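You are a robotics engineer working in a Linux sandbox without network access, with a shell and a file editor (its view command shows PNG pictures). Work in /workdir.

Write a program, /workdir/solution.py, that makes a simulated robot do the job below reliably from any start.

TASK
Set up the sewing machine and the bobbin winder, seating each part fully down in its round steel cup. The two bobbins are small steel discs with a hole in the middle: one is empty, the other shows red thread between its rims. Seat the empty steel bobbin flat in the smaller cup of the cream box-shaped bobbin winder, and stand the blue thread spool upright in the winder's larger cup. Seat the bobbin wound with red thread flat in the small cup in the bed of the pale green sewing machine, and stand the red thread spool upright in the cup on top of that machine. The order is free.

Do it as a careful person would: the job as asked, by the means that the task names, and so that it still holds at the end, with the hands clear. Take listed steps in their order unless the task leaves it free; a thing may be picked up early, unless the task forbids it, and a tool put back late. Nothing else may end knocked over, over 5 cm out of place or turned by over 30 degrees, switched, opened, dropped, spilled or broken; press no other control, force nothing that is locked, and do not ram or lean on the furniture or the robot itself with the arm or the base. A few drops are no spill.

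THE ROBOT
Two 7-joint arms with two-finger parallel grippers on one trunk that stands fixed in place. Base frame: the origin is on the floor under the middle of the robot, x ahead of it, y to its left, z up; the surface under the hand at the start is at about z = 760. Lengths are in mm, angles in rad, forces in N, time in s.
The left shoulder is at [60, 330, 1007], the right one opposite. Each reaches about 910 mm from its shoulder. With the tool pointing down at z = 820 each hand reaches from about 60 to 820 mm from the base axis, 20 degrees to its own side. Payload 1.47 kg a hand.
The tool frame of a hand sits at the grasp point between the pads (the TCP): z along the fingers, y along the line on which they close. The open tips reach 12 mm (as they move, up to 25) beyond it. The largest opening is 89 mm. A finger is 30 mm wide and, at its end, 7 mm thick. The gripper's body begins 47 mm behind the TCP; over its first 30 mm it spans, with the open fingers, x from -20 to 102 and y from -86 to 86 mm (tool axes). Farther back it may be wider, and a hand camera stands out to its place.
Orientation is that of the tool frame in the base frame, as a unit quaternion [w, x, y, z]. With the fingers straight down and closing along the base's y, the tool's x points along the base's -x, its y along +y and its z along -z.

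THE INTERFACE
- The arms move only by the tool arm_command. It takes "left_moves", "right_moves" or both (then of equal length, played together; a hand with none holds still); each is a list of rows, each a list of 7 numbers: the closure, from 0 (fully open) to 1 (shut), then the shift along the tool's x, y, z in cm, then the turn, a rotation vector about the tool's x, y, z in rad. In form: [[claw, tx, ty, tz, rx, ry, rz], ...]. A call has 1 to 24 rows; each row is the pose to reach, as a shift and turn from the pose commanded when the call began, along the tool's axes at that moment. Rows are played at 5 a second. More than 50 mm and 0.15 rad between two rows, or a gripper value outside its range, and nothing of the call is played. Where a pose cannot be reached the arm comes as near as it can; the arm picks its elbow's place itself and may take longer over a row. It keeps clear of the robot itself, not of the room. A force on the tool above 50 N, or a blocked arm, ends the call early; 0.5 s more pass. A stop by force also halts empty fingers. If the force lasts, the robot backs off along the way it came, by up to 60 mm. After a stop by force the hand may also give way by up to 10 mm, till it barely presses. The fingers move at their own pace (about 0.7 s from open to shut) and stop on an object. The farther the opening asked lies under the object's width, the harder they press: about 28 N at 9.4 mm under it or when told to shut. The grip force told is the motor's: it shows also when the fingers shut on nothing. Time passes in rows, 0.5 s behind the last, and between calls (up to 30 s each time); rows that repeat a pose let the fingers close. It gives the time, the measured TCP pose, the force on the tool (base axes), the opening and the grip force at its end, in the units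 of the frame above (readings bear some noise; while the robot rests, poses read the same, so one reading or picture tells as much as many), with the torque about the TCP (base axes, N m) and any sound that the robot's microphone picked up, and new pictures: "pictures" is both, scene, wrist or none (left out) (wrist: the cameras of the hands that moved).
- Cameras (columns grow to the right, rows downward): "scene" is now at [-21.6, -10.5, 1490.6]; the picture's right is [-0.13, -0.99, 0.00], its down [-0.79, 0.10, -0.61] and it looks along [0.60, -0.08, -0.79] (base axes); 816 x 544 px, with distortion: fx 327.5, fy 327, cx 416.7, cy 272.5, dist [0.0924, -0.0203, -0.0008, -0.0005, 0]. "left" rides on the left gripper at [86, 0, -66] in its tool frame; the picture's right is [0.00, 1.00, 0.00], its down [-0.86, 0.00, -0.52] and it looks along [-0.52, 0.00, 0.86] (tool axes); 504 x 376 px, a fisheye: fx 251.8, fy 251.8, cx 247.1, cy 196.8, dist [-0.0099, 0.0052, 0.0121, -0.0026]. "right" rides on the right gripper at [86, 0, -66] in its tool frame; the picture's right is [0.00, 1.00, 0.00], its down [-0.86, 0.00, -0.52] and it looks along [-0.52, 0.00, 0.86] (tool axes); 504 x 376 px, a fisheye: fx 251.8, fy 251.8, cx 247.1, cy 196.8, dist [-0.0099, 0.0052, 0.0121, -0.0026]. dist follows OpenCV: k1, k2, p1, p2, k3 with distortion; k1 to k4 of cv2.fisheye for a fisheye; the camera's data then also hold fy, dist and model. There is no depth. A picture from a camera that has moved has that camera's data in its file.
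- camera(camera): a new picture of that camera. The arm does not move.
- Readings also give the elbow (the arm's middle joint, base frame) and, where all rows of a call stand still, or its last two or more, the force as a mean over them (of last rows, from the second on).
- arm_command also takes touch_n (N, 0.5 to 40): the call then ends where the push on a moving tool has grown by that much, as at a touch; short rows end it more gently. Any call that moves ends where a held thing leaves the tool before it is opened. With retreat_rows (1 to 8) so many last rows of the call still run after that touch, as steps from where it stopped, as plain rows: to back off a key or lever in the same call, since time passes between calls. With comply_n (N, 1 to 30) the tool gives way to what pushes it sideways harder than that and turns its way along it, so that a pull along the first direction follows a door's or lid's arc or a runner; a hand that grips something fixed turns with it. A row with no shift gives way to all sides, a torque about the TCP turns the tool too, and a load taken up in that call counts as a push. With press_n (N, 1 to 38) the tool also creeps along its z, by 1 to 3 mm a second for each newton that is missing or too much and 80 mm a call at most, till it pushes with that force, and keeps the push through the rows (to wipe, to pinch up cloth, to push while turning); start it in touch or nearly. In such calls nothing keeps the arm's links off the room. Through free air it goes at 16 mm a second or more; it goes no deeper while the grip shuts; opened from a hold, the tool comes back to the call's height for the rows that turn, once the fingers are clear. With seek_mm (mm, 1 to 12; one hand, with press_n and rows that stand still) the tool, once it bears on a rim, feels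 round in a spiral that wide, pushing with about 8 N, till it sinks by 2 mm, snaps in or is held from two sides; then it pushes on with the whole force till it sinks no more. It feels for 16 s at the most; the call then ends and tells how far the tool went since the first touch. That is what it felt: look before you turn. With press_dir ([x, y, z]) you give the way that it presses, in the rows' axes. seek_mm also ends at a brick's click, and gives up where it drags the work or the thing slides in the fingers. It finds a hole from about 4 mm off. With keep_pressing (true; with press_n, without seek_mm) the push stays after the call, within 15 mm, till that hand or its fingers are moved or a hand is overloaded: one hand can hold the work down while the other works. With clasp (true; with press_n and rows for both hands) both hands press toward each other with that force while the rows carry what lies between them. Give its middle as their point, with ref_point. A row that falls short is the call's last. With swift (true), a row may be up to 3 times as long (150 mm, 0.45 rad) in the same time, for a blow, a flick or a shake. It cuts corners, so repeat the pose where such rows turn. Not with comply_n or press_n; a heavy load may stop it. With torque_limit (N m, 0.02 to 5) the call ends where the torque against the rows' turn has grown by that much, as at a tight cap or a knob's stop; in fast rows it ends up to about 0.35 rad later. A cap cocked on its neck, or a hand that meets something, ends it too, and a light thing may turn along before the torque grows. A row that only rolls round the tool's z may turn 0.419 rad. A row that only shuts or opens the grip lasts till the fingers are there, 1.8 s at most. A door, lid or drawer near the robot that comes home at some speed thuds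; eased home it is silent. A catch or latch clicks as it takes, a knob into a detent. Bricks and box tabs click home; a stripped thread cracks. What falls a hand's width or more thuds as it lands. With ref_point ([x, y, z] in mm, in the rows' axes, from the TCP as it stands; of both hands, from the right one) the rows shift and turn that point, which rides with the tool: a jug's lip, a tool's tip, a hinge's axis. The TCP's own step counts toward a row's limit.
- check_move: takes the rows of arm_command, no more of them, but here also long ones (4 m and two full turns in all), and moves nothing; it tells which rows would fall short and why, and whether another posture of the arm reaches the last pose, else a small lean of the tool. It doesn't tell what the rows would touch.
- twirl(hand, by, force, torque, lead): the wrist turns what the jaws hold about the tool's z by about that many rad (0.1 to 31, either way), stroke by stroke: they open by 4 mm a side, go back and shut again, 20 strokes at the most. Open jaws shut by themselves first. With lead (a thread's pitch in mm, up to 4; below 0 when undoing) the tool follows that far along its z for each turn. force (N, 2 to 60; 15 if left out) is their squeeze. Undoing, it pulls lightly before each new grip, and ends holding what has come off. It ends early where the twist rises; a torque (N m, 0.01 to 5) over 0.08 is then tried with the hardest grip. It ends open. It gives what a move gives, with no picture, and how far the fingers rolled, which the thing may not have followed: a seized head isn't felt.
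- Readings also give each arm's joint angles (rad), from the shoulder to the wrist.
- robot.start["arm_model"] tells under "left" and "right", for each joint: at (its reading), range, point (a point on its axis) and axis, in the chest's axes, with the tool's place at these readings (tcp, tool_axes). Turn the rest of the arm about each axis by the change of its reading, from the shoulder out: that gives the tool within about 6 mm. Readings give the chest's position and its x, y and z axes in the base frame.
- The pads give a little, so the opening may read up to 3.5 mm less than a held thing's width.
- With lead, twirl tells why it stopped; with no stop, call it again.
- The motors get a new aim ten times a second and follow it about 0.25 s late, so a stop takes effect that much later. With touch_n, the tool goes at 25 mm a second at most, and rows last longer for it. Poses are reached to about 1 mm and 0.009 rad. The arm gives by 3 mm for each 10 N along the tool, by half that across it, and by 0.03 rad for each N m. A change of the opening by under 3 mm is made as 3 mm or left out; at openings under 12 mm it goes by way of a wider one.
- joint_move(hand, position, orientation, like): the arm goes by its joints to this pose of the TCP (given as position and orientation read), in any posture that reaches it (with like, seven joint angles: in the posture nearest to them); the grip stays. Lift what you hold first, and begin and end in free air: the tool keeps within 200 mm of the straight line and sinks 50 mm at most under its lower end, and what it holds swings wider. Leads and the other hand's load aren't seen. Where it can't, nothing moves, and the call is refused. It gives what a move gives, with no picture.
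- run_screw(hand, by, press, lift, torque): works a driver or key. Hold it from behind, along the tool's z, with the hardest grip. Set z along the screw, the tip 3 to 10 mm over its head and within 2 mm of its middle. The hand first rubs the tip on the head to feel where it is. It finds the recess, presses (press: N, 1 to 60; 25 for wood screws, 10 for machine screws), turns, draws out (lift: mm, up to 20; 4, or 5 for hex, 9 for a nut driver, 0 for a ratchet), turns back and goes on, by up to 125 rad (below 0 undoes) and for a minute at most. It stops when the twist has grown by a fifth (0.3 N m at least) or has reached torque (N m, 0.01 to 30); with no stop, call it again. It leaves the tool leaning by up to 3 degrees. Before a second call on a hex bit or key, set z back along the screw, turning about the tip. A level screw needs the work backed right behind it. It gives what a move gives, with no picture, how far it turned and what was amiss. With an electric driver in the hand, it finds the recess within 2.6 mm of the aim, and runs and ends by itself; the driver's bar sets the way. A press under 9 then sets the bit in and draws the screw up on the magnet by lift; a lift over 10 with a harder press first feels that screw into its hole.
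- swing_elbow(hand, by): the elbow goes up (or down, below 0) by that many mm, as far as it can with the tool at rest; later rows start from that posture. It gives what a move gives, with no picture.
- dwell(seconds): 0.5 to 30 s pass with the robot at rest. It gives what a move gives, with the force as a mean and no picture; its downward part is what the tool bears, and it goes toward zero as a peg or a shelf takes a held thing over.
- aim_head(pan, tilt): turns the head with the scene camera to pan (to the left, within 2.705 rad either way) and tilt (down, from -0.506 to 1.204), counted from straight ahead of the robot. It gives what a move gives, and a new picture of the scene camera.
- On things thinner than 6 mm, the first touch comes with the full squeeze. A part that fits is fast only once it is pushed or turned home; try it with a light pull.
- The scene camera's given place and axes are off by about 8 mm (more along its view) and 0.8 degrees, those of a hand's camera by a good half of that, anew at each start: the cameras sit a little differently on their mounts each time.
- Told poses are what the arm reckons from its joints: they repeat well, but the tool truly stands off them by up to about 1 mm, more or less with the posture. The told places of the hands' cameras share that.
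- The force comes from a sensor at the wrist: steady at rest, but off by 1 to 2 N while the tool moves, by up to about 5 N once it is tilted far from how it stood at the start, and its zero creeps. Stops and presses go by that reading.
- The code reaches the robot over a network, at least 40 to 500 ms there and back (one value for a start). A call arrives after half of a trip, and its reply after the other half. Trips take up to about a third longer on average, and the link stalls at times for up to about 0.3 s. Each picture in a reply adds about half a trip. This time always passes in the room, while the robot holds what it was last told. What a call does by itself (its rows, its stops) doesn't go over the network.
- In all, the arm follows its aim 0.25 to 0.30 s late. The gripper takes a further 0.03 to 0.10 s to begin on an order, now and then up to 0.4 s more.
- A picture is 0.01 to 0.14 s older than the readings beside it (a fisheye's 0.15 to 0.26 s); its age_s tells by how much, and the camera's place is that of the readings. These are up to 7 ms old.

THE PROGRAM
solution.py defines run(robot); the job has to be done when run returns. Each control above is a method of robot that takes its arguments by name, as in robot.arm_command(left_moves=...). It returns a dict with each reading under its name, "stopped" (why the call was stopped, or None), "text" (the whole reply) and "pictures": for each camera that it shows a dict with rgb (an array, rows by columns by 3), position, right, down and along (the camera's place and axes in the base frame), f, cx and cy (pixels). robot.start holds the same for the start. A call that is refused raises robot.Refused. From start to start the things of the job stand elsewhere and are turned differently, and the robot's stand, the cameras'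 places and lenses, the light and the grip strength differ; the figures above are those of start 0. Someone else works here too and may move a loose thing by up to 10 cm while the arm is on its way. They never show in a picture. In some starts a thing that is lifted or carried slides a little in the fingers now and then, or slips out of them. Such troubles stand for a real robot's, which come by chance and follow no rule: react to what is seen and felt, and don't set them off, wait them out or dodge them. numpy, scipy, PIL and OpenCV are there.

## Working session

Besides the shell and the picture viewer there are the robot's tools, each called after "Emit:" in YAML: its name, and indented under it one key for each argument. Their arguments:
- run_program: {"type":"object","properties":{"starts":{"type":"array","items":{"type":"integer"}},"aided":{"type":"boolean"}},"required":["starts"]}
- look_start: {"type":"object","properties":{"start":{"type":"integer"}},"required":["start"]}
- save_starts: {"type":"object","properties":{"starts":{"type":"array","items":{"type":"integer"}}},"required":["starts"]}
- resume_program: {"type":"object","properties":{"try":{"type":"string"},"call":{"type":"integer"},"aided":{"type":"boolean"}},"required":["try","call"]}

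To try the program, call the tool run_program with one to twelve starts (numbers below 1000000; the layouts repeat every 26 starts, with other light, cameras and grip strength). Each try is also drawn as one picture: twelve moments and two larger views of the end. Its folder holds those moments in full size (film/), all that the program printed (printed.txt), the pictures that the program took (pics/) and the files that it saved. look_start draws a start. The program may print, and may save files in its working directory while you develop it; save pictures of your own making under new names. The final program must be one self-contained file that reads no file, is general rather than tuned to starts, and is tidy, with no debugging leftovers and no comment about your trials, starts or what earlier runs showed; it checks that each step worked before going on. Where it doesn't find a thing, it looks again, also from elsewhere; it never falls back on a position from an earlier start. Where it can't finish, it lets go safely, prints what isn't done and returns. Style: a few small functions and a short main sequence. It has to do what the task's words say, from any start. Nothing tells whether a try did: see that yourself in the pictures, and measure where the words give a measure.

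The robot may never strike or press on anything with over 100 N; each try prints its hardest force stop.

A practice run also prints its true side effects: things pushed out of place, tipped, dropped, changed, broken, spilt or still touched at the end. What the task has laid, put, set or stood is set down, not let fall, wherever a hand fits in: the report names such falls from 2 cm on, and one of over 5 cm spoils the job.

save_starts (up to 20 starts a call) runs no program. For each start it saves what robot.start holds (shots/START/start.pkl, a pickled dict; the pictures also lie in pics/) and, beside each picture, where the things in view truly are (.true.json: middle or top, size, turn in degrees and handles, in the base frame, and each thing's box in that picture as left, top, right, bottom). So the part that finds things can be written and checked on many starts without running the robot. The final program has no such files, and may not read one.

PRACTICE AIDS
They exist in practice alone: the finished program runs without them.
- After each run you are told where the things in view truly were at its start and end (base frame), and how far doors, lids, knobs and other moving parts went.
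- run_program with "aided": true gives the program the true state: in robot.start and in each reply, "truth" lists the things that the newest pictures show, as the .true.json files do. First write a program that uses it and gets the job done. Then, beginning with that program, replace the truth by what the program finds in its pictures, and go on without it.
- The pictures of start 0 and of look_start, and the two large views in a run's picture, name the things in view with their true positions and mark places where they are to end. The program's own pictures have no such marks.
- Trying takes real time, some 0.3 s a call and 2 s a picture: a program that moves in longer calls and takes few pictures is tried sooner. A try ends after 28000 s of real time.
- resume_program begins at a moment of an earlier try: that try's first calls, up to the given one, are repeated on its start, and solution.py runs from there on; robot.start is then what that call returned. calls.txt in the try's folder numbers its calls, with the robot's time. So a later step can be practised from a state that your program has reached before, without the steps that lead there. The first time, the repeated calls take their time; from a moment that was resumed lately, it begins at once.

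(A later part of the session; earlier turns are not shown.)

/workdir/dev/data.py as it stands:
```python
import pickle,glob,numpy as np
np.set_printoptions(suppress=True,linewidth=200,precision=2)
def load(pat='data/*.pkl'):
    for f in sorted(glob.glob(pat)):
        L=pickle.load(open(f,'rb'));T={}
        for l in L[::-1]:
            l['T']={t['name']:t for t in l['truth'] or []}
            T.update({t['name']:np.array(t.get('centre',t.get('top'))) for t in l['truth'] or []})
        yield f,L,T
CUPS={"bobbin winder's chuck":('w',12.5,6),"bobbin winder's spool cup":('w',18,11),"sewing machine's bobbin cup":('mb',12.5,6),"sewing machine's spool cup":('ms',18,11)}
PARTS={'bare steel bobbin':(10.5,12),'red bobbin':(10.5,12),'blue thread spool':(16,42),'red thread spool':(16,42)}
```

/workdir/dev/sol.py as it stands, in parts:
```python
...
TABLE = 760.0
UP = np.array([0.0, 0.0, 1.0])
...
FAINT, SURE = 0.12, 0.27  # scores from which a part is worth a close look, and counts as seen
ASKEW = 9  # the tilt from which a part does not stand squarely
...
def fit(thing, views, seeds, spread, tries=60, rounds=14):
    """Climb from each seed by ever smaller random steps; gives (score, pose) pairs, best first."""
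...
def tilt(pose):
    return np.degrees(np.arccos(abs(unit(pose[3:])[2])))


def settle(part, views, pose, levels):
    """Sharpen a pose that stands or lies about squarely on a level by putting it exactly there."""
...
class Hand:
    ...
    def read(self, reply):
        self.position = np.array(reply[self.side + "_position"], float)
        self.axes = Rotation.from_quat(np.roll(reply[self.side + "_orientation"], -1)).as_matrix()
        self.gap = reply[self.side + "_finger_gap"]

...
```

```bash
cd /workdir && cat -n dev/sol.py | sed -n 1,330p
```

```text
     1	"""Seat two bobbins and two thread spools in the cups of a bobbin winder and a sewing machine.
     2	
     3	Each hand works with its own camera. Parts and cups are found by fitting their rims to the
     4	edges in several pictures. Lengths are in mm, in the base frame; angles are in degrees.
     5	"""
     6	import itertools
     7	from collections import namedtuple
     8	
     9	import cv2
    10	import numpy as np
    11	from scipy import ndimage, optimize, signal
    12	from scipy.spatial.transform import Rotation
    13	
    14	Part = namedtuple("Part", "name shape radius height grip tint")
    15	Cup = namedtuple("Cup", "name mouth floor depth level tint shape", defaults=["cup"])
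    16	Station = namedtuple("Station", "side cups lookouts room swing")
    17	
    18	TABLE = 760.0
    19	UP = np.array([0.0, 0.0, 1.0])
    20	WIDEST = 88.8
    21	PINCH = np.array([7.0, 0.0, 25.3])  # the point between the fingertips that goes on a part's axis
    22	LEAN = 25  # leaning forward by this much, the gripper's back clears the machine's arm
    23	LANE = 130  # parts are carried sideways this far in front of the cups
    24	CUP_SPACING = 80  # between the two cups of an appliance, seen from above
    25	FAINT, SURE = 0.12, 0.27  # scores from which a part is worth a close look, and counts as seen
    26	ASKEW = 9  # the tilt from which a part does not stand squarely
    27	NUDGES = [(0, 0), (1.6, 0), (-1.6, 0), (0, 1.6), (0, -1.6), (3, 0), (-3, 0)]
    28	ATTEMPTS = 10
    29	
    30	BLUE_SPOOL = Part("blue thread spool", "spool", 15.5, 42, 20, "blue")
    31	RED_SPOOL = Part("red thread spool", "spool", 15.5, 42, 20, "red")
    32	EMPTY_BOBBIN = Part("empty bobbin", "bobbin", 10.2, 12, 7, "red")
    33	RED_BOBBIN = Part("red bobbin", "bobbin", 10.2, 12, 7, "red")
    34	WINDER_SMALL = Cup("winder's smaller cup", 13.25, 11.75, 6, TABLE + 44, "cream")
    35	WINDER_LARGE = Cup("winder's larger cup", 18.75, 16.7, 11, TABLE + 43, "cream")
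    36	MACHINE_BED = Cup("cup in the machine's bed", 13, 11.6, 5.5, TABLE + 53, "green")
    37	MACHINE_TOP = Cup("cup on top of the machine", 18.6, 16.6, 11, TABLE + 268, "green")
    38	# The tall spools go first, which clears the table for the low approach to the bobbins.
    39	JOBS = [("left", BLUE_SPOOL, WINDER_LARGE), ("right", RED_SPOOL, MACHINE_TOP),
    40	        ("left", EMPTY_BOBBIN, WINDER_SMALL), ("right", RED_BOBBIN, MACHINE_BED)]
    41	
    42	# Stances are (x, y, z, yaw, lean), with y and yaw counted toward the hand's own side.
    43	PARK = (330, 330, 1200, 15, 0)
    44	HUB = (420, 250, 950, 15, 10)
    45	TABLE_LOOKOUTS = [(390, 300, 1000, 15, 0), (390, 230, 900, 60, 0), (390, 230, 900, 120, 0),
    46	                  (420, 400, 930, 30, 25), (390, 230, 880, 15, 15), (400, 100, 930, 10, 25),
    47	                  (390, 140, 900, 10, -15)]
    48	# Room: how far beyond the nearer cup a part can be picked up. Swing: the largest yaw on the deck.
    49	WINDER = Station("left", (WINDER_SMALL, WINDER_LARGE),
    50	                 [(480, 50, 1000, 10, 10), (480, 150, 1000, 10, 10)], 40, 115)
    51	MACHINE = Station("right", (MACHINE_BED, MACHINE_TOP),
    52	                  [(440, 230, 980, 10, 10), (510, 250, 1200, 10, 5), (510, 320, 1200, 10, 5)], 8, 25)
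    53	
    54	# How well a pixel fits a colour, from its log(red / green) and log(blue / green).
    55	TINTS = {
    56	    "red": lambda r, b: ramp(r + 0.8 * b, 0.15, 0.4) * ramp(r, 0.15, 0.3),
    57	    "blue": lambda r, b: ramp(b, 0.0, 0.25),
    58	    "wood": lambda r, b: ramp(r, 0.9, 0.7) * ramp(b, 0.1, -0.05),
    59	    "steel": lambda r, b: ramp(np.maximum(r, b + 0.2), 0.45, 0.25),
    60	    "green": lambda r, b: ramp(-r - b, 0.1, 0.2) * ramp(r, 0.15, 0.05),
    61	    "cream": lambda r, b: ramp(-r - b, 0.24, 0.14) * ramp(r - b, 0.6, 0.4) * ramp(b, 0.2, 0.05),
    62	}
    63	
    64	
    65	class Setback(Exception):
    66	    """A step did not work, and the part's job has to start over."""
    67	
    68	
    69	# ---------------------------------------------------------------- pictures
    70	
    71	def unit(vectors):
    72	    return vectors / (np.linalg.norm(vectors, axis=-1, keepdims=True) + 1e-9)
    73	
    74	
    75	def ramp(value, low, high):
    76	    return np.clip((value - low) / (high - low), 0, 1)
    77	
    78	
    79	def blur(image, sigma):
    80	    return cv2.GaussianBlur(image, (0, 0), sigma)
    81	
    82	
    83	def plane(middle, half, step, z):
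    84	    """A square grid of points at height z."""
    85	    span = np.arange(-half, half + step / 2, step)
    86	    x, y = np.meshgrid(middle[0] + span, middle[1] + span, indexing="ij")
    87	    return np.dstack([x, y, np.full_like(x, z)])
    88	
    89	
    90	def edge_field(image):
    91	    """Edge strength as complex numbers whose angle is twice that of the edge's normal."""
    92	    down, right = np.gradient(image, axis=(0, 1))
    93	    slope = right + 1j * down
    94	    size = np.sqrt((abs(slope) ** 2).mean(axis=2)) + 1e-6
    95	    return (slope ** 2).mean(axis=2) / size / (size + 0.1)
    96	
    97	
    98	class View:
    99	    """A picture of a hand's fisheye camera. Pixels are complex: column + 1j * row."""
   100	
   101	    def __init__(self, picture, position, axes):
   102	        self.picture, self.nominal = picture, (position, axes)
   103	        self.position, self.axes = position, axes
   104	        rgb = blur(picture["rgb"].astype(np.float32), 0.8)
   105	        edges = edge_field(np.log(rgb + 20))
   106	        red, green, blue = np.moveaxis(np.log(rgb + 8), 2, 0)
   107	        rows, columns = np.indices(red.shape)
   108	        u, v = columns - picture["cx"], rows - picture["cy"]
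   109	        clear_of_fingers = (np.hypot(u, v) < 260) & ((v < 28) | (abs(u) < 62) & (v < 120))
   110	        self.layers = {"edge": np.dstack([edges.real, edges.imag]), "clear": clear_of_fingers,
   111	                       "colour": np.dstack([(red + green + blue) / 3, red - green, blue - green])}
   112	        self.layers = {name: layer.astype(np.float32) for name, layer in self.layers.items()}
   113	
   114	    def correct(self, mount):
   115	        """Apply the error of the camera's mount: a shift in mm and a turn in 0.01 rad."""
   116	        position, axes = self.nominal
   117	        self.position = position + mount[:3] @ axes
   118	        self.axes = Rotation.from_rotvec(mount[3:] / 100).as_matrix() @ axes
   119	        return self
   120	
   121	    def stretch(self, angle):
   122	        return np.polyval([*self.picture["dist"][3::-1], 1], angle ** 2)
   123	
   124	    def pixels(self, points):
   125	        x, y, z = np.moveaxis((points - self.position) @ self.axes.T, -1, 0)
   126	        radius, lens = np.hypot(x, y) + 1e-9, self.picture
   127	        angle = np.arctan2(radius, z)
   128	        scale = angle * self.stretch(angle) / radius
   129	        return lens["cx"] + lens["f"] * scale * x + 1j * (lens["cy"] + lens["fy"] * scale * y)
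   130	
   131	    def on_table(self, pixels):
   132	        lens = self.picture
   133	        x, y = (pixels.real - lens["cx"]) / lens["f"], (pixels.imag - lens["cy"]) / lens["fy"]
   134	        angle = radius = np.hypot(x, y) + 1e-9
   135	        for _ in range(6):
   136	            angle = radius / self.stretch(angle)
   137	        rays = np.stack([x, y, radius / np.tan(angle)], axis=-1) @ self.axes
   138	        return self.position + rays * (TABLE - self.position[2]) / rays[:, 2:]
   139	
   140	    def sample(self, layer, pixels):
   141	        return cv2.remap(self.layers[layer], np.float32(pixels.real), np.float32(pixels.imag),
   142	                         cv2.INTER_LINEAR)
   143	
   144	    def at(self, layer, points):
   145	        return self.sample(layer, self.pixels(points))
   146	
   147	    def tint(self, name, points):
   148	        colour = self.at("colour", points)
   149	        return TINTS[name](colour[..., 1], colour[..., 2]).mean(axis=1)
   150	
   151	    def outline(self, curves):
   152	        """How well each curve of 2n + 1 points runs along an edge."""
   153	        pixels = self.pixels(curves)
   154	        tangent = pixels[:, 2::2] - pixels[:, :-2:2] + 1e-9
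   155	        edges = self.sample("edge", pixels[:, 1::2]) @ [1, -1j]
   156	        return -(edges * (tangent / abs(tangent)) ** 2).real.mean(axis=1)
   157	
   158	
   159	# ---------------------------------------------------------------- camera calibration
   160	
   161	def grain(view, points):
   162	    """The table's grain seen from above, and where there is bare wood all round."""
   163	    colour = view.at("colour", points)
   164	    near = np.linalg.norm(points - view.position, axis=2) < 1.7 * (view.position[2] - TABLE)
   165	    light, red, blue = np.moveaxis(blur(colour, 2), 2, 0)
   166	    wood = near & (light > 3.6) & (red > 0.06) & (red < 0.6) & (blue < -0.09)
   167	    return (blur(colour[..., 0], 0.8) - blur(colour[..., 0], 5),
   168	            ndimage.minimum_filter(wood, 41, mode="constant"))
   169	
   170	
   171	def patch_shift(first, second, spot, reach):
   172	    """How far the patch of `first` at `spot` lies shifted in `second`, or None."""
   173	    patch = cv2.getRectSubPix(first, (33, 33), (int(spot[1]), int(spot[0])))
   174	    window = cv2.getRectSubPix(second, (33 + 2 * reach,) * 2, (int(spot[1]), int(spot[0])))
   175	    match = cv2.matchTemplate(window, patch, cv2.TM_CCOEFF_NORMED)
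   176	    i, j = np.unravel_index(match.argmax(), match.shape)
   177	    if match[i, j] < 0.6 or min(i, j) == 0 or max(i, j) == 2 * reach:
   178	        return None
   179	    a, b, c = np.array([match[i - 1:i + 2, j], match[i, j - 1:j + 2]]).T
   180	    return [*(np.array([i, j]) - reach + (a - c) / (2 * (a + c - 2 * b) - 1e-9)), 0]
   181	
   182	
   183	def grain_matches(views, points, reach):
   184	    """For each two views, the pixels that show the same spots of the table."""
   185	    maps = [(view, *grain(view, points)) for view in views]
   186	    for (a, grain_a, wood_a), (b, grain_b, wood_b) in itertools.combinations(maps, 2):
   187	        spots = [(points[tuple(spot)], patch_shift(grain_a, grain_b, spot, reach))
   188	                 for spot in 16 * np.argwhere((wood_a & wood_b)[::16, ::16])]
   189	        pairs = np.array([(point, point + shift) for point, shift in spots if shift])
   190	        if len(pairs):
   191	            yield a, b, a.pixels(pairs[:, 0]), b.pixels(pairs[:, 1])
   192	
   193	
   194	def calibrate(views, middle):
   195	    """Find the error of the camera's mount, as that which makes the views agree on the grain."""
   196	    def misfit(mount, matches):
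   197	        for view in views:
   198	            view.correct(mount)
   199	        errors = [(b.pixels(a.on_table(in_a)) - in_b).view(float) for a, b, in_a, in_b in matches]
   200	        return np.concatenate([mount * [0.2, 0.2, 0.2, 1, 1, 1], *errors])
   201	
   202	    mount = np.zeros(6)
   203	    for reach, tolerance in (14, 1.0), (4, 0.4):
   204	        matches = list(grain_matches([view.correct(mount) for view in views],
   205	                                     plane(middle, 220, 1.0, TABLE), reach))
   206	        mount = optimize.least_squares(misfit, mount, args=(matches,), loss="cauchy",
   207	                                       f_scale=tolerance).x
   208	    return mount
   209	
   210	
   211	# ---------------------------------------------------------------- finding round things
   212	# A pose is six numbers: a centre (for a cup, that of its floor) and the direction of the axis.
   213	
   214	class Cylinder:
   215	    """Circles about a batch of poses; angle 0 and positive heights face the camera."""
   216	
   217	    def __init__(self, view, poses):
   218	        self.centre, axis = poses[:, None, :3], unit(poses[:, None, 3:])
   219	        sight = unit(view.position - self.centre)
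   220	        facing = (axis * sight).sum(axis=2, keepdims=True)
   221	        self.axis, self.facing = np.where(facing < 0, -axis, axis), abs(facing[:, 0, 0])
   222	        self.side = unit(np.cross(self.axis, sight))
   223	        self.near = np.cross(self.side, self.axis)
   224	
   225	    def arc(self, radius, height, count, first=-180, last=180):
   226	        angles = np.radians(np.linspace(first, last, count))[:, None]
   227	        return (self.centre + height * self.axis
   228	                + radius * (np.cos(angles) * self.near + np.sin(angles) * self.side))
   229	
   230	
   231	def spool_evidence(spool, view, poses):
   232	    """How well one view shows the borders of a spool's thread and its face, and the thread."""
   233	    body, radius, top = Cylinder(view, poses), spool.radius, spool.height / 2
   234	    core, end = 12.9, 17.3
   235	    sides = [body.arc(core, np.linspace(-13, 6, 11)[:, None], 11, side, side) for side in (-85, 85)]
   236	    ends = [body.arc(radius, end, 15, -55, 55), body.arc(core, -end, 15, -65, 65)]
   237	    face = [body.arc(3.6, top, 17), body.arc(radius, top, 21, 80, 280)]
   238	    shape = (sum(map(view.outline, sides + ends))
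   239	             + sum(map(view.outline, face)) * ramp(body.facing, 0.1, 0.4)) / 5.5
   240	    thread = view.tint(spool.tint, np.hstack([body.arc(core, h, 3, -50, 50) for h in (-8, 0, 8)]))
   241	    wood = view.tint("wood", np.hstack([body.arc(radius, top - 1, 5, -50, 50), body.arc(9, top, 5)]))
   242	    return shape * wood * (0.4 + 0.6 * thread), thread
   243	
   244	
   245	def bobbin_evidence(bobbin, view, poses):
   246	    """How well one view shows a bobbin's rims and its dark hole in plain steel, and thread."""
   247	    body, radius, top = Cylinder(view, poses), bobbin.radius, bobbin.height / 2
   248	    rims = [body.arc(2.25, top, 17), body.arc(radius, top, 21, 80, 280),
   249	            body.arc(radius, top - 1, 17, -70, 70)]
   250	    shape = sum(map(view.outline, rims)) / 3
   251	    face = np.hstack([body.arc(4.7, top, 9), body.arc(7.3, top, 9)])
   252	    light = view.at("colour", np.hstack([body.arc(0, top, 1), face]))[..., 0]
   253	    hole = ramp(light[:, 1:].min(axis=1) - light[:, 0] - 0.3 * np.ptp(light[:, 1:], axis=1), 0, 0.3)
   254	    thread = np.hstack([body.arc(8.5, h, 5, -45, 45) for h in (-2.4, -0.6, 1.2)])
   255	    return shape * (0.3 + 0.7 * hole) * view.tint("steel", face), view.tint(bobbin.tint, thread)
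   256	
   257	
   258	def cup_evidence(cup, view, poses):
   259	    """How well one view shows the far side of an empty cup, and the appliance around it."""
   260	    body = Cylinder(view, poses)
   261	    shape = (view.outline(body.arc(cup.mouth, cup.depth, 33, 60, 300))
   262	             + 0.5 * view.outline(body.arc(cup.floor, 0, 17, 120, 240)))
   263	    shape *= 1 - view.tint("red", body.arc(cup.floor / 2, cup.depth / 2, 5))
   264	    return shape, view.tint(cup.tint, body.arc(cup.mouth + 9, 0, 9, -110, 110))
   265	
   266	
   267	def score(thing, views, poses):
   268	    """How well the views show the thing at each pose: about 0 for nothing, up to about 1."""
   269	    evidence = {"spool": spool_evidence, "bobbin": bobbin_evidence, "cup": cup_evidence}[thing.shape]
   270	    clear = np.array([view.at("clear", poses[:, None, :3])[:, 0] for view in views])
   271	    shape, tint = np.stack([evidence(thing, view, poses) for view in views], axis=1) * clear
   272	    tint = ramp(tint.max(axis=0), 0.15, 0.55)
   273	    tint = 1 - tint if thing is EMPTY_BOBBIN else tint
   274	    return shape.sum(axis=0) / (clear.sum(axis=0) + 0.3) * (0.35 + 0.65 * tint)
   275	
   276	
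   277	def fit(thing, views, seeds, spread, tries=60, rounds=14):
   278	    """Climb from each seed by ever smaller random steps; gives (score, pose) pairs, best first."""
   279	    poses, random = np.array(seeds, float), np.random.default_rng(0)
   280	    for size in np.geomspace(1, 0.04, rounds):
   281	        steps = random.normal(size=(tries, 6)) * spread * size * np.linspace(0, 1, tries)[:, None]
   282	        trials = poses[:, None] + steps
   283	        scores = score(thing, views, trials.reshape(-1, 6)).reshape(len(poses), -1)
   284	        poses = trials[range(len(poses)), scores.argmax(axis=1)]
   285	    return sorted(zip(scores.max(axis=1), poses), key=lambda found: -found[0])
   286	
   287	
   288	def ring_spots(views, middle, half, z, radius, count=25):
   289	    """The places at height z where the views best agree on a ring of that radius."""
   290	    points = plane(middle, half, 1.5, z)
   291	    offsets = plane((0, 0), 24, 1.5, 0) @ [1j, 1, 0]
   292	    ring = np.exp(-(abs(offsets) - radius) ** 2 / 6 - 2j * np.angle(offsets))
   293	    votes, seen = 0, 0.5
   294	    for view in views:
   295	        clear, edges = view.at("clear", points), edge_field(blur(view.at("colour", points), 0.7))
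   296	        votes, seen = votes + clear * signal.fftconvolve(edges, ring, "same").real, seen + clear
   297	    votes = votes / seen
   298	    peaks = votes == ndimage.maximum_filter(votes, 7)
   299	    return points[peaks][np.argsort(-votes[peaks])[:count], :2]
   300	
   301	
   302	def search_cups(cups, views, middle):
   303	    """The floors of an appliance's two cups: the best pair of rings at the right spacing."""
   304	    found = [fit(cup, views, [[*spot, cup.level, *UP] for spot in
   305	                              ring_spots(views, middle, 300, cup.level + cup.depth, cup.mouth)],
   306	                 (5, 5, 0, 0, 0, 0)) for cup in cups]
   307	    pairs = [(a * b, first[:3], second[:3]) for (a, first), (b, second) in itertools.product(*found)
   308	             if min(a, b) > 0.15 and abs(np.linalg.norm((first - second)[:2]) - CUP_SPACING) < 8]
   309	    return dict(zip(cups, max(pairs, key=lambda pair: pair[0])[1:])) if pairs else {}
   310	
   311	
   312	def search_part(part, views, middle, half, levels):
   313	    """Poses in which the part may stand or lie on a surface at one of the levels, best first."""
   314	    seeds = []
   315	    for level in levels:
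   316	        for spot in [middle[:2], *ring_spots(views, middle, half, level + part.height, part.radius)]:
   317	            seeds.append([*spot, level + part.height / 2, *UP])
   318	        for spot in ring_spots(views, middle, half, level + part.radius, part.radius):
   319	            seeds += [[*spot, level + part.radius, np.cos(yaw), np.sin(yaw), 0]
   320	                      for yaw in np.arange(8) * np.pi / 8]
   321	    rough = fit(part, views, seeds, (7, 7, 0, 0.2, 0.2, 0), 30, 6)
   322	    return fit(part, views, [pose for _, pose in rough[:12]], (4, 4, 4, 0.3, 0.3, 0.3), 80, 25)
   323	
   324	
   325	def tilt(pose):
   326	    return np.degrees(np.arccos(abs(unit(pose[3:])[2])))
   327	
   328	
   329	def settle(part, views, pose, levels):
   330	    """Sharpen a pose that stands or lies about squarely on a level by putting it exactly there."""
```

```bash
cd /workdir && cat -n dev/sol.py | sed -n 330,700p; cat dev/tail.py
```

```text
   330	    """Sharpen a pose that stands or lies about squarely on a level by putting it exactly there."""
   331	    for level in levels:
   332	        if tilt(pose) < ASKEW and -6 < pose[2] - level - part.height / 2 < 2:
   333	            seed = [*pose[:2], level + part.height / 2, *UP]
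   334	            return fit(part, views, [seed], (3, 3, 0, 0, 0, 0))[0][1]
   335	        if tilt(pose) > 90 - ASKEW and -8 < pose[2] - level - part.radius < 2:
   336	            seed = [*pose[:2], level + part.radius, *pose[3:5], 0]
   337	            return fit(part, views, [seed], (4, 4, 0, 0.1, 0.1, 0))[0][1]
   338	    return pose
   339	
   340	
   341	# ---------------------------------------------------------------- the hands
   342	
   343	def orientation(yaw, lean):
   344	    """The tool's axes as columns: fingers down, then leaned forward, then turned to the left."""
   345	    return Rotation.from_euler("yz", [180 - lean, yaw], degrees=True).as_matrix()
   346	
   347	
   348	class Hand:
   349	    """One arm with its gripper and camera, and what it has seen of its station."""
   350	
   351	    def __init__(self, robot, station):
   352	        self.robot, self.station, self.side = robot, station, station.side
   353	        self.sign = 1 if self.side == "left" else -1
   354	        self.claw, self.mount, self.surveys, self.overview, self.cups = 0.0, None, 0, [], {}
   355	        self.read(robot.start)
   356	        picture = robot.camera(camera=self.side)["pictures"][self.side]
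   357	        self.eye = (picture["position"] - self.position) @ self.axes
   358	        self.gaze = np.array([picture["right"], picture["down"], picture["along"]]) @ self.axes
   359	
   360	    def read(self, reply):
   361	        self.position = np.array(reply[self.side + "_position"], float)
   362	        self.axes = Rotation.from_quat(np.roll(reply[self.side + "_orientation"], -1)).as_matrix()
   363	        self.gap = reply[self.side + "_finger_gap"]
   364	
   365	    def holding(self):
   366	        return self.claw == 1 and self.gap > 5
   367	
   368	    def lane(self):
   369	        """The x of a free strip of table in front of the appliance."""
   370	        return min((floor[0] for floor in self.cups.values()), default=HUB[0] + LANE) - LANE
   371	
   372	    def stance(self, x, y, z, yaw, lean):
   373	        return np.array([x, self.sign * y, z], float), orientation(self.sign * yaw, lean)
   374	
   375	    def offset(self, position, axes):
   376	        turn = Rotation.from_matrix(self.axes.T @ axes).as_rotvec()
   377	        return np.concatenate([(position - self.position) @ self.axes / 10, turn])
   378	
   379	    def rows(self, offsets):
   380	        return {self.side + "_moves": [[self.claw, *map(float, offset)] for offset in offsets]}
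   381	
   382	    def reaches(self, poses):
   383	        reply = self.robot.check_move(**self.rows(self.offset(*pose) for pose in poses))
   384	        return "fall short" not in reply["text"]
   385	
   386	    def move(self, position, axes=None):
   387	        """Go straight to a pose and settle there; any stop on the way is a setback."""
   388	        axes, held = self.axes if axes is None else axes, self.holding()
   389	        for _ in range(3):
   390	            goal = self.offset(position, axes)
   391	            count = int(max(np.linalg.norm(goal[:3]) / 4, np.linalg.norm(goal[3:]) / 0.13)) + 1
   392	            offsets = [goal * min(k / count, 1) for k in range(1, count + 3)]
   393	            reply = self.robot.arm_command(**self.rows(offsets[:24]))
   394	            self.read(reply)
   395	            if reply["stopped"]:
   396	                raise Setback(reply["stopped"])
   397	            if held and not self.holding():
   398	                raise Setback("it slipped out of the fingers")
   399	            if len(offsets) <= 24:
   400	                return
   401	
   402	    def feel(self, position, step):
   403	        """Creep to a position; tells whether a light touch ended the move before."""
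   404	        goal = self.offset(position, self.axes)
   405	        count = min(int(np.linalg.norm(goal[:3]) * 10 / step) + 1, 24)
   406	        reply = self.robot.arm_command(touch_n=4, **self.rows(np.linspace(0, goal, count + 1)[1:]))
   407	        self.read(reply)
   408	        return bool(reply["stopped"])
   409	
   410	    def grip(self, gap):
   411	        self.claw = max(0.0, 1 - gap / WIDEST)
   412	        self.read(self.robot.arm_command(**self.rows([np.zeros(6)])))
   413	
   414	    def look(self):
   415	        picture = self.robot.camera(camera=self.side)["pictures"][self.side]
   416	        view = View(picture, self.position + self.axes @ self.eye, self.gaze @ self.axes.T)
   417	        return view if self.mount is None else view.correct(self.mount)
   418	
   419	    def look_from(self, poses):
   420	        views = []
   421	        for pose in poses:
   422	            self.move(*pose)
   423	            views.append(self.look())
   424	        return views
   425	
   426	
   427	# ---------------------------------------------------------------- looking
   428	
   429	def survey(hand, lookouts):
   430	    """Views from the lookouts, which shift a little from one survey to the next."""
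   431	    shift = hand.surveys % 3 * np.array([-15, 40, 20, 0, 0])
   432	    hand.move(*hand.stance(*HUB))
   433	    views = hand.look_from(hand.stance(*lookout + shift) for lookout in lookouts)
   434	    hand.move(*hand.stance(*HUB))
   435	    hand.surveys += 1
   436	    return views
   437	
   438	
   439	def find_cups(hand):
   440	    """Survey the table and the appliance, calibrate the camera and find the two cups."""
   441	    views = survey(hand, TABLE_LOOKOUTS + hand.station.lookouts)
   442	    hand.overview = views[:len(TABLE_LOOKOUTS)]
   443	    hand.mount = calibrate(hand.overview, hand.stance(*HUB)[0])
   444	    hand.cups = search_cups(hand.station.cups, [view.correct(hand.mount) for view in views],
   445	                            hand.stance(550, 200, 0, 0, 0)[0])
   446	    if not hand.cups:
   447	        raise Setback("the cups were not found")
   448	
   449	
   450	def close_looks(point, yaw):
   451	    """Two poses for close views of a point, from either side."""
   452	    return [(point + orientation(yaw, 0) @ [20, side, -100], orientation(yaw, LEAN))
   453	            for side in (-35, 35)]
   454	
   455	
   456	def grip_yaw(hand, part, pose):
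   457	    """A yaw at which the hand reaches the part and its fingers close across the part's axis."""
   458	    yaws = hand.sign * np.arange(10, 115, 30)
   459	    if tilt(pose) > (45 if part.shape == "bobbin" else 20):
   460	        along = np.degrees(np.arctan2(pose[4], pose[3]))
   461	        yaws = [(along + skew + 90) % 180 - 90 + turn
   462	                for skew in (0, 12, -12, 24, -24) for turn in (0, hand.sign * 180)]
   463	    limit = hand.station.swing if TABLE + 45 < pose[2] < TABLE + 150 else 115
   464	    for yaw in yaws:
   465	        down = pose[:3] + 20 * UP, orientation(yaw, LEAN)
   466	        if abs(yaw) < limit and hand.reaches([*close_looks(pose[:3], yaw), down]):
   467	            return yaw
   468	    raise Setback("it is out of reach")
   469	
   470	
   471	def find_part(hand, part):
   472	    """The part's pose as two close views show it; looks again if it is not where it seemed."""
   473	    views, aim, rejected = hand.overview, None, []
   474	    levels = TABLE, min(cup.level for cup in hand.cups)
   475	    for _ in range(10):
   476	        views = views or survey(hand, TABLE_LOOKOUTS)
   477	        middle, half = (hand.stance(*HUB)[0], 380) if aim is None else (aim, 150)
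   478	        found = [(quality, pose) for quality, pose in search_part(part, views, middle, half, levels)
   479	                 if pose[0] < hand.lane() + LANE + hand.station.room
   480	                 and all(np.linalg.norm(pose[:3] - place) > 20 for place in rejected)]
   481	        quality, pose = found[0] if found else (0, None)
   482	        if quality > (FAINT if aim is None else SURE):
   483	            if aim is not None and np.linalg.norm(pose[:3] - aim) < 20:
   484	                return settle(part, views, pose, [TABLE])
   485	            aim = pose[:3]
   486	            yaw = grip_yaw(hand, part, pose)
   487	            views = hand.look_from(close_looks(aim + part.height / 2 * UP, yaw))
   488	        else:
   489	            rejected = [] if aim is None else rejected + [aim]
   490	            views, aim = [], None
   491	    raise Setback("it was not found")
   492	
   493	
   494	def inspect_cup(hand, part, cup):
   495	    """Look at the cup from close by: gives the part's pose if it is there, else measures the cup."""
   496	    floor = hand.cups[cup]
   497	    views = hand.look_from(close_looks(floor + cup.depth * UP, hand.sign * 10))
   498	    quality, pose = search_part(part, views, floor, 30, [cup.level])[0]
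   499	    if quality > SURE:
   500	        return pose
   501	    seeds = [[*spot, cup.level, *UP] for spot in
   502	             ring_spots(views, floor, 30, cup.level + cup.depth, cup.mouth, 5)]
   503	    quality, pose = fit(cup, views, seeds, (3, 3, 0, 0, 0, 0))[0]
   504	    if quality < SURE:
   505	        hand.cups = {}
   506	        raise Setback(f"the {cup.name} is not where it was seen")
   507	    hand.cups[cup] = pose[:3]
   508	    return None
   509	
   510	
   511	def is_seated(part, pose, cup, floor):
   512	    error = pose[:3] - part.height / 2 * UP - floor
   513	    return tilt(pose) < ASKEW and np.linalg.norm(error[:2]) < 10 and error[2] < 0.45 * cup.depth
   514	
   515	
   516	# ---------------------------------------------------------------- handling
   517	
   518	def pick(hand, part, pose):
   519	    """Grip the part across its axis; gives the middle of its lower end in the tool's frame."""
   520	    centre, lying = pose[:3], tilt(pose) > 45
   521	    axes, base = orientation(grip_yaw(hand, part, pose), LEAN), centre - part.height / 2 * UP
   522	    goal = (centre - 5 * UP if lying else base + part.grip * UP) - axes @ PINCH
   523	    hand.move(goal + 80 * UP, axes)
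   524	    hand.grip(2 * part.radius + 24)
   525	    hand.move(goal + (part.radius + 22) * UP, axes)
   526	    quality, seen = fit(part, [hand.look()], [pose], (3, 3, 0, 0, 0, 0))[0]
   527	    if quality < 0.7 * SURE or np.linalg.norm(seen[:3] - centre) > 5:
   528	        raise Setback("it has moved")
   529	    hand.feel(goal, 5)
   530	    if hand.position[2] > goal[2] + 0.35 * part.radius:
   531	        raise Setback("the fingers met something")
   532	    hand.overview = []
   533	    hand.grip(0)
   534	    if not -6 < hand.gap - 2 * part.radius < 3:
   535	        hand.grip(2 * part.radius + 24)
   536	        raise Setback("the grip missed it")
   537	    return (base - hand.position) @ hand.axes * [1, 0, 1]
   538	
   539	
   540	def back_off(hand):
   541	    """Rise clear of what is below, then draw back to the lane."""
   542	    hand.move(hand.position + 40 * UP)
   543	    if hand.position[0] > hand.lane():
   544	        hand.move([hand.lane(), *hand.position[1:]])
   545	
   546	
   547	def set_down(hand, lean):
   548	    """Set the held part down in the lane, with the hand at that lean, and let go."""
   549	    back_off(hand)
   550	    x, y = hand.lane() - 20, np.clip(hand.sign * hand.position[1], 210, 300)
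   551	    hand.move(*hand.stance(x, y, TABLE + 80, 75, LEAN))
   552	    hand.move(*hand.stance(x, y, TABLE + 65, 75, lean))
   553	    hand.feel(hand.position - 55 * UP, 3)
   554	    hand.grip(hand.gap + 24)
   555	
   556	
   557	def insert(hand, part, cup, held):
   558	    """Carry the part to the cup and lower it, shifting it if it lands on the rim; then let go."""
   559	    axes = orientation(hand.sign * 10, LEAN)
   560	    goal = hand.cups[cup] - axes @ held
   561	    back_off(hand)
   562	    for point in [hand.lane(), goal[1], hand.position[2]], goal + [-90, 0, 30], goal + 30 * UP:
   563	        hand.move(point, axes)
   564	    for nudge in NUDGES:
   565	        hand.move(goal + [*nudge, cup.depth + 7], axes)
   566	        touched = hand.feel(goal + [*nudge, -6], 2)
   567	        if not (touched and hand.holding()):
   568	            break
   569	        if hand.position[2] - goal[2] < 0.68 * cup.depth:
   570	            return hand.grip(2 * part.radius + 20)
   571	    raise Setback("it did not go down into the cup")
   572	
   573	
   574	def withdraw(hand, stance):
   575	    """Leave the work with empty, open fingers."""
   576	    if hand.holding():
   577	        set_down(hand, LEAN)
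   578	    if hand.position[2] < PARK[2] - 20:
   579	        back_off(hand)
   580	    hand.claw = 0.0
   581	    hand.move(*hand.stance(*stance))
   582	
   583	
   584	def seat(hand, part, cup):
   585	    """Work on one part until it is seen to sit in its cup; tells whether it does."""
   586	    for _ in range(ATTEMPTS):
   587	        try:
   588	            withdraw(hand, HUB)
   589	            if not hand.cups:
   590	                find_cups(hand)
   591	            pose = inspect_cup(hand, part, cup)
   592	            if pose is None:
   593	                withdraw(hand, HUB)
   594	                pose = find_part(hand, part)
   595	            elif is_seated(part, pose, cup, hand.cups[cup]):
   596	                return True
   597	            held = pick(hand, part, pose)
   598	            if tilt(pose) > ASKEW:
   599	                set_down(hand, LEAN - 80 if tilt(pose) > 45 else LEAN)
   600	            else:
   601	                insert(hand, part, cup, held)
   602	        except (Setback, hand.robot.Refused) as trouble:
   603	            print(f"{part.name}: {trouble}")
   604	    return False
   605	
   606	
   607	def park(hand):
   608	    for _ in range(3):
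   609	        try:
   610	            return withdraw(hand, PARK)
   611	        except (Setback, hand.robot.Refused) as trouble:
   612	            print(f"{hand.side} hand: {trouble}")
   613	
   614	
   615	def run(robot):
   616	    hands = {station.side: Hand(robot, station) for station in (WINDER, MACHINE)}
   617	    for hand in hands.values():
   618	        park(hand)
   619	    done = {}
   620	    for side, part, cup in JOBS * 2:  # the second round checks that each part still sits
   621	        done[part, cup] = seat(hands[side], part, cup)
   622	        park(hands[side])
   623	    missing = [f"{part.name} in the {cup.name}" for (part, cup), sits in done.items() if not sits]
   624	    print("Not done: " + "; ".join(missing) if missing else "All four parts are seated.")


# ==== DEV LOGGING ====
import pickle as _pk, sys as _sys, time as _time
_LOG=[];_EV=[];_TRUTH={};_CUR=[None]
_NAME={'blue thread spool':'blue thread spool','red thread spool':'red thread spool','empty bobbin':'bare steel bobbin','red bobbin':'red bobbin',
 WINDER_SMALL.name:"bobbin winder's chuck",WINDER_LARGE.name:"bobbin winder's spool cup",MACHINE_BED.name:"sewing machine's bobbin cup",MACHINE_TOP.name:"sewing machine's spool cup"}
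class _Robot:
    def __init__(s,r): s._r=r;s.start=r.start;s.Refused=r.Refused;s.n=0;s.last=None
    def __getattr__(s,k):
        f=getattr(s._r,k)
        def g(**kw):
            r=f(**kw);s.n+=1;s.last=r
            for t in r.get('truth') or []: _TRUTH[t['name']]=t
            return r
        return g
def _tr(thing):
    t=_TRUTH.get(_NAME[thing.name]);return np.array(t.get('centre',t.get('top'))) if t else np.full(3,np.nan)
_look=Hand.look
def _look2(hand):
    v=_look(hand);f=_sys._getframe(1);names=[]
    while f: names.append(f.f_code.co_name);f=f.f_back
    tag=[n for n in names if n in('survey','inspect_cup','find_part','pick','find_cups')]
    _LOG.append(dict(tag=tag,job=_CUR[0],side=hand.side,p=hand.position,R=hand.axes,gap=hand.gap,pic=v.picture,nominal=v.nominal,view=v,call=hand.robot.n,truth=hand.robot.last.get('truth')))
    return v
Hand.look=_look2
_out=open('dev.txt','w')
def _say(*a): print(*a,file=_out,flush=True)
def _wrap(name,after):
    f=globals()[name]
    def g(*a):
        try: r=f(*a)
        except Setback as e: _say(' ',name,'SETBACK',str(e)[:70]);raise
        after(r,*a);return r
    globals()[name]=g
_r1=lambda x:np.round(x,1).tolist()
_wrap('find_cups',lambda r,h:_say(h.side,'mount',_r1(h.mount),'cups',[_r1((p-_tr(c))[:2]) for c,p in h.cups.items()]))
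_wrap('search_part',lambda r,p,v,*a:_say('  search %d %.2f'%(len(v),r[0][0]),_r1(r[0][1][:3]-_tr(p)),'tilt %.0f'%tilt(r[0][1]),_TRUTH.get(_NAME[p.name],{}).get('tilt')))
_wrap('find_part',lambda r,h,p:_say('  found',_r1(r[:3]-_tr(p))))
_fit=fit;_Q=[0]
def fit(*a):
    r=_fit(*a);_Q[0]=round(r[0][0],2);return r
_wrap('inspect_cup',lambda r,h,p,c:r is None and _say('  cup',_Q[0],_r1((h.cups[c]-_tr(c))[:2])))
_wrap('is_seated',lambda r,p,pose,c,fl:_say('  seated',r,_r1(pose[:3]-fl-p.height/2*UP)))
_wrap('pick',lambda r,h,p,pose:_say('  pick',_Q[0],_r1(r),h.gap,'call',h.robot.n))
_feel=Hand.feel
def _feel2(h,p,st):
    r=_feel(h,p,st)
    if st==2: _say('  lower',_r1(h.position-p-6*UP))
    return r
Hand.feel=_feel2
_wrap('insert',lambda *a:0)
_wrap('set_down',lambda r,h,l:_say('  set_down',_r1(h.position),'call',h.robot.n))
_seat=seat
def seat(h,p,c):
    _CUR[0]=_NAME[p.name];_say(p.name,'call',h.robot.n);return _seat(h,p,c)
_run=run
def run(robot):
    try: _run(_Robot(robot))
    finally:
        for l in _LOG: v=l.pop('view');l['position'],l['axes']=v.position,v.axes
        _pk.dump(_LOG,open('log.pkl','wb'))
```

```bash
cd /workdir && cat dev/t14.py; echo ------; cat dev/t15.py; echo ------; cat dev/d2.py; ls dev runs
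```

```text
from d2 import *;from sol import *
import data,cam
S=[]
for d in ('010_start0','010_start1'):
  L=load(d);seen={}
  for a,b,h in pairs(L):
    n=a['job'];t=b['T'].get(n);c=a['T'].get(CUPOF[n])
    if a['tag']==['inspect_cup']:
        if not c: continue
        st='empty' if not t or np.linalg.norm(pos(t)-pos(c))>45 else 'seated' if t['tilt'] in(0,180) else 'askew'
        mid,lev=pos(c),THING[CUPOF[n]].level
    else:
        if not t or np.linalg.norm(pos(t)[:2]-(a['p']+b['p'])[:2]/2)>40: continue
        st='table' if t['tilt'] in (0,180) else 'lying';mid,lev=pos(t),760
    seen[n,st]=seen.get((n,st),0)+1
    if seen[n,st]<=3: S.append((n,st,d[-6:],[V(a),V(b)],mid,lev,t))
def W(l): return View(l['pic'],np.array(l['pic']['position']),cam.axes(l['pic']))
for f,L,T in data.load():
    w=[l for l in L if l['tag']=='w']
    S.append(('bare steel bobbin','empty',f[9:-4],[W(l) for l in w[:2]],T["bobbin winder's chuck"],804,None))
    for i,l in enumerate(L):
        if l['tag'].startswith('hover'):
            n=l['tag'][6:];t=l['T'].get(n)
            if t and np.linalg.norm(pos(t)[:2]-l['p'][:2])<30 and t==L[i-1]['T'].get(n): S.append((n,'old table' if t['tilt'] in(0,180) else 'lying',f[9:-4],[W(L[i-1]),W(l)],pos(t),760,t))
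        if l['tag'].startswith('done'):
            n=l['tag'][5:];t=l['T'].get(n)
            if 'bobbin' in n: S.append((n,'done1' if t['tilt'] in(0,180) else 'askew1',f[9:-4],[W(l)],pos(t),THING[CUPOF[n]].level,t))
pickle.dump(S,open('dev/S.pkl','wb'))
------
from d2 import *;from sol import *
import time
exec(sys.argv[1])
S=pickle.load(open('dev/S.pkl','rb'));out={}
for n,st,d,views,mid,lev,t in S:
    if st not in sys.argv[2].split(',') or sys.argv[3] not in n: continue
    p=THING[n];t0=time.time()
    R=search_part(p,views,mid,30,[lev]);q,pose=R[0]
    if st=='empty': out.setdefault((n,st),[]).append(f'{q:.2f}');continue
    e=pose[:3]-pos(t);qz,pz=fit(p,views,[np.r_[pose[:2],pos(t)[2],0,0,1]],(2,2,0,0,0,0))[0]
    out.setdefault((n,st),[]).append((sum(r[0]>q*.9 for r in R),q,*e,tilt(pose),min(t['tilt'],180-t['tilt']),qz/q,*(pz[:2]-pos(t)[:2])))
for k,v in sorted(out.items()):
    if k[1]=='empty': print(k,*v)
    elif len(v)>3 and k[1] not in('askew','lying'): v=np.array(v);print(k,'\n mean',v.mean(0),'\n sd  ',v.std(0),'\n min ',v.min(0),'\n max ',v.max(0))
    else: print(k);print(np.array(v))
------
import pickle,glob,sys,numpy as np,cv2
sys.path.insert(0,'dev')
import sol
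np.set_printoptions(suppress=True,linewidth=200,precision=2)
THING={'blue thread spool':sol.BLUE_SPOOL,'red thread spool':sol.RED_SPOOL,'bare steel bobbin':sol.EMPTY_BOBBIN,'red bobbin':sol.RED_BOBBIN,
"bobbin winder's chuck":sol.WINDER_SMALL,"bobbin winder's spool cup":sol.WINDER_LARGE,"sewing machine's bobbin cup":sol.MACHINE_BED,"sewing machine's spool cup":sol.MACHINE_TOP}
CUPOF={'blue thread spool':"bobbin winder's spool cup",'red thread spool':"sewing machine's spool cup",'bare steel bobbin':"bobbin winder's chuck",'red bobbin':"sewing machine's bobbin cup"}
def load(d):
    L=pickle.load(open(f'runs/{d}/log.pkl','rb'))
    for l in L: l['T']={t['name']:t for t in l['truth'] or []};l['run']=d
    return L
def V(l): return sol.View(l['pic'],l['position'],l['axes'])
def pos(t): return np.array(t.get('centre',t.get('top')),float)
def pairs(L):
    """close view pairs"""
    i=0
    while i<len(L)-1:
        a,b=L[i],L[i+1]
        if a['tag'] in(['inspect_cup'],['find_part']) and b['tag']==a['tag'] and b['call']==a['call']+2: yield a,b,(L[i+2] if i+2<len(L) and L[i+2]['tag']==['pick'] else None);i+=2
        else: i+=1
def crop(l,c,curves=(),half=40,z=5):
    v=V(l);u=v.pixels(np.array(c,float));x0,y0=int(u.real)-half,int(u.imag)-half
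    im=cv2.copyMakeBorder(l['pic']['rgb'][...,::-1],300,300,300,300,0)[y0+300:y0+300+2*half,x0+300:x0+300+2*half]
    im=cv2.resize(im,None,fx=z,fy=z,interpolation=cv2.INTER_CUBIC)
    for cu in curves:
        for a in (v.pixels(cu).ravel()-(x0+1j*y0)+.5+.5j)*z-.5-.5j: cv2.circle(im,(int(round(a.real)),int(round(a.imag))),1,(0,255,0),-1)
    return im
dev:
S.pkl
a.png
aided1.py
aided2.py
b.png
cam.py
d2.py
data.py
grid.py
lib0.py
m0.png
m12.png
m16.png
m20.png
m24.png
m4.png
m8.png
mont.py
prep.py
sol.py
t1.py
t10.py
t11.py
t12.py
t13.py
t14.py
t15.py
t16.py
t17.py
t18.py
t19.py
t2.py
t3.py
t4.py
t5.py
t6.py
t7.py
t8.py
t9.py
tab.py
tail.py
vis.py

runs:
003_start0
004_start0
005_start0
006_start0
006_start1
007_start0
008_start1
008_start14
008_start19
008_start2
008_start3
008_start4
008_start5
008_start6
008_start7
008_start8
009_start0
010_start0
010_start1
```

```bash
cd /workdir && python - <<'E'
s=open('dev/sol.py').read()
a=s.index('def settle(');b=s.index('# ---------------------------------------------------------------- the hands')
s=s[:a]+'''def settle(part, views, quality, pose, level):
    """Put a pose exactly on a level, standing or lying, unless the views speak against that."""
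    if tilt(pose) < 45:
        seed, spread = [*pose[:2], level + part.height / 2, *UP], (3, 3, 0, 0, 0, 0)
    else:
        seed, spread = [*pose[:2], level + part.radius, *pose[3:5], 0], (4, 4, 0, 0.1, 0.1, 0)
    exact_quality, exact = fit(part, views, [seed], spread)[0]
    square = abs(tilt(pose) - tilt(exact)) < ASKEW or exact_quality > 0.8 * quality
    return exact if square and -8 < pose[2] - exact[2] < 2.3 else pose


'''+s[b:]
s=s.replace("return settle(part, views, pose, [TABLE])","return settle(part, views, quality, pose, TABLE)")
s=s.replace("""    if quality > SURE:
        return pose
    seeds""","""    if quality > SURE:
        return settle(part, views, quality, pose, cup.level)
    seeds""")
open('dev/sol.py','w').write(s)
E
cat dev/sol.py dev/tail.py > solution.py; python -c "import solution"; rm -f dev.txt
```

```text
(no output)
```

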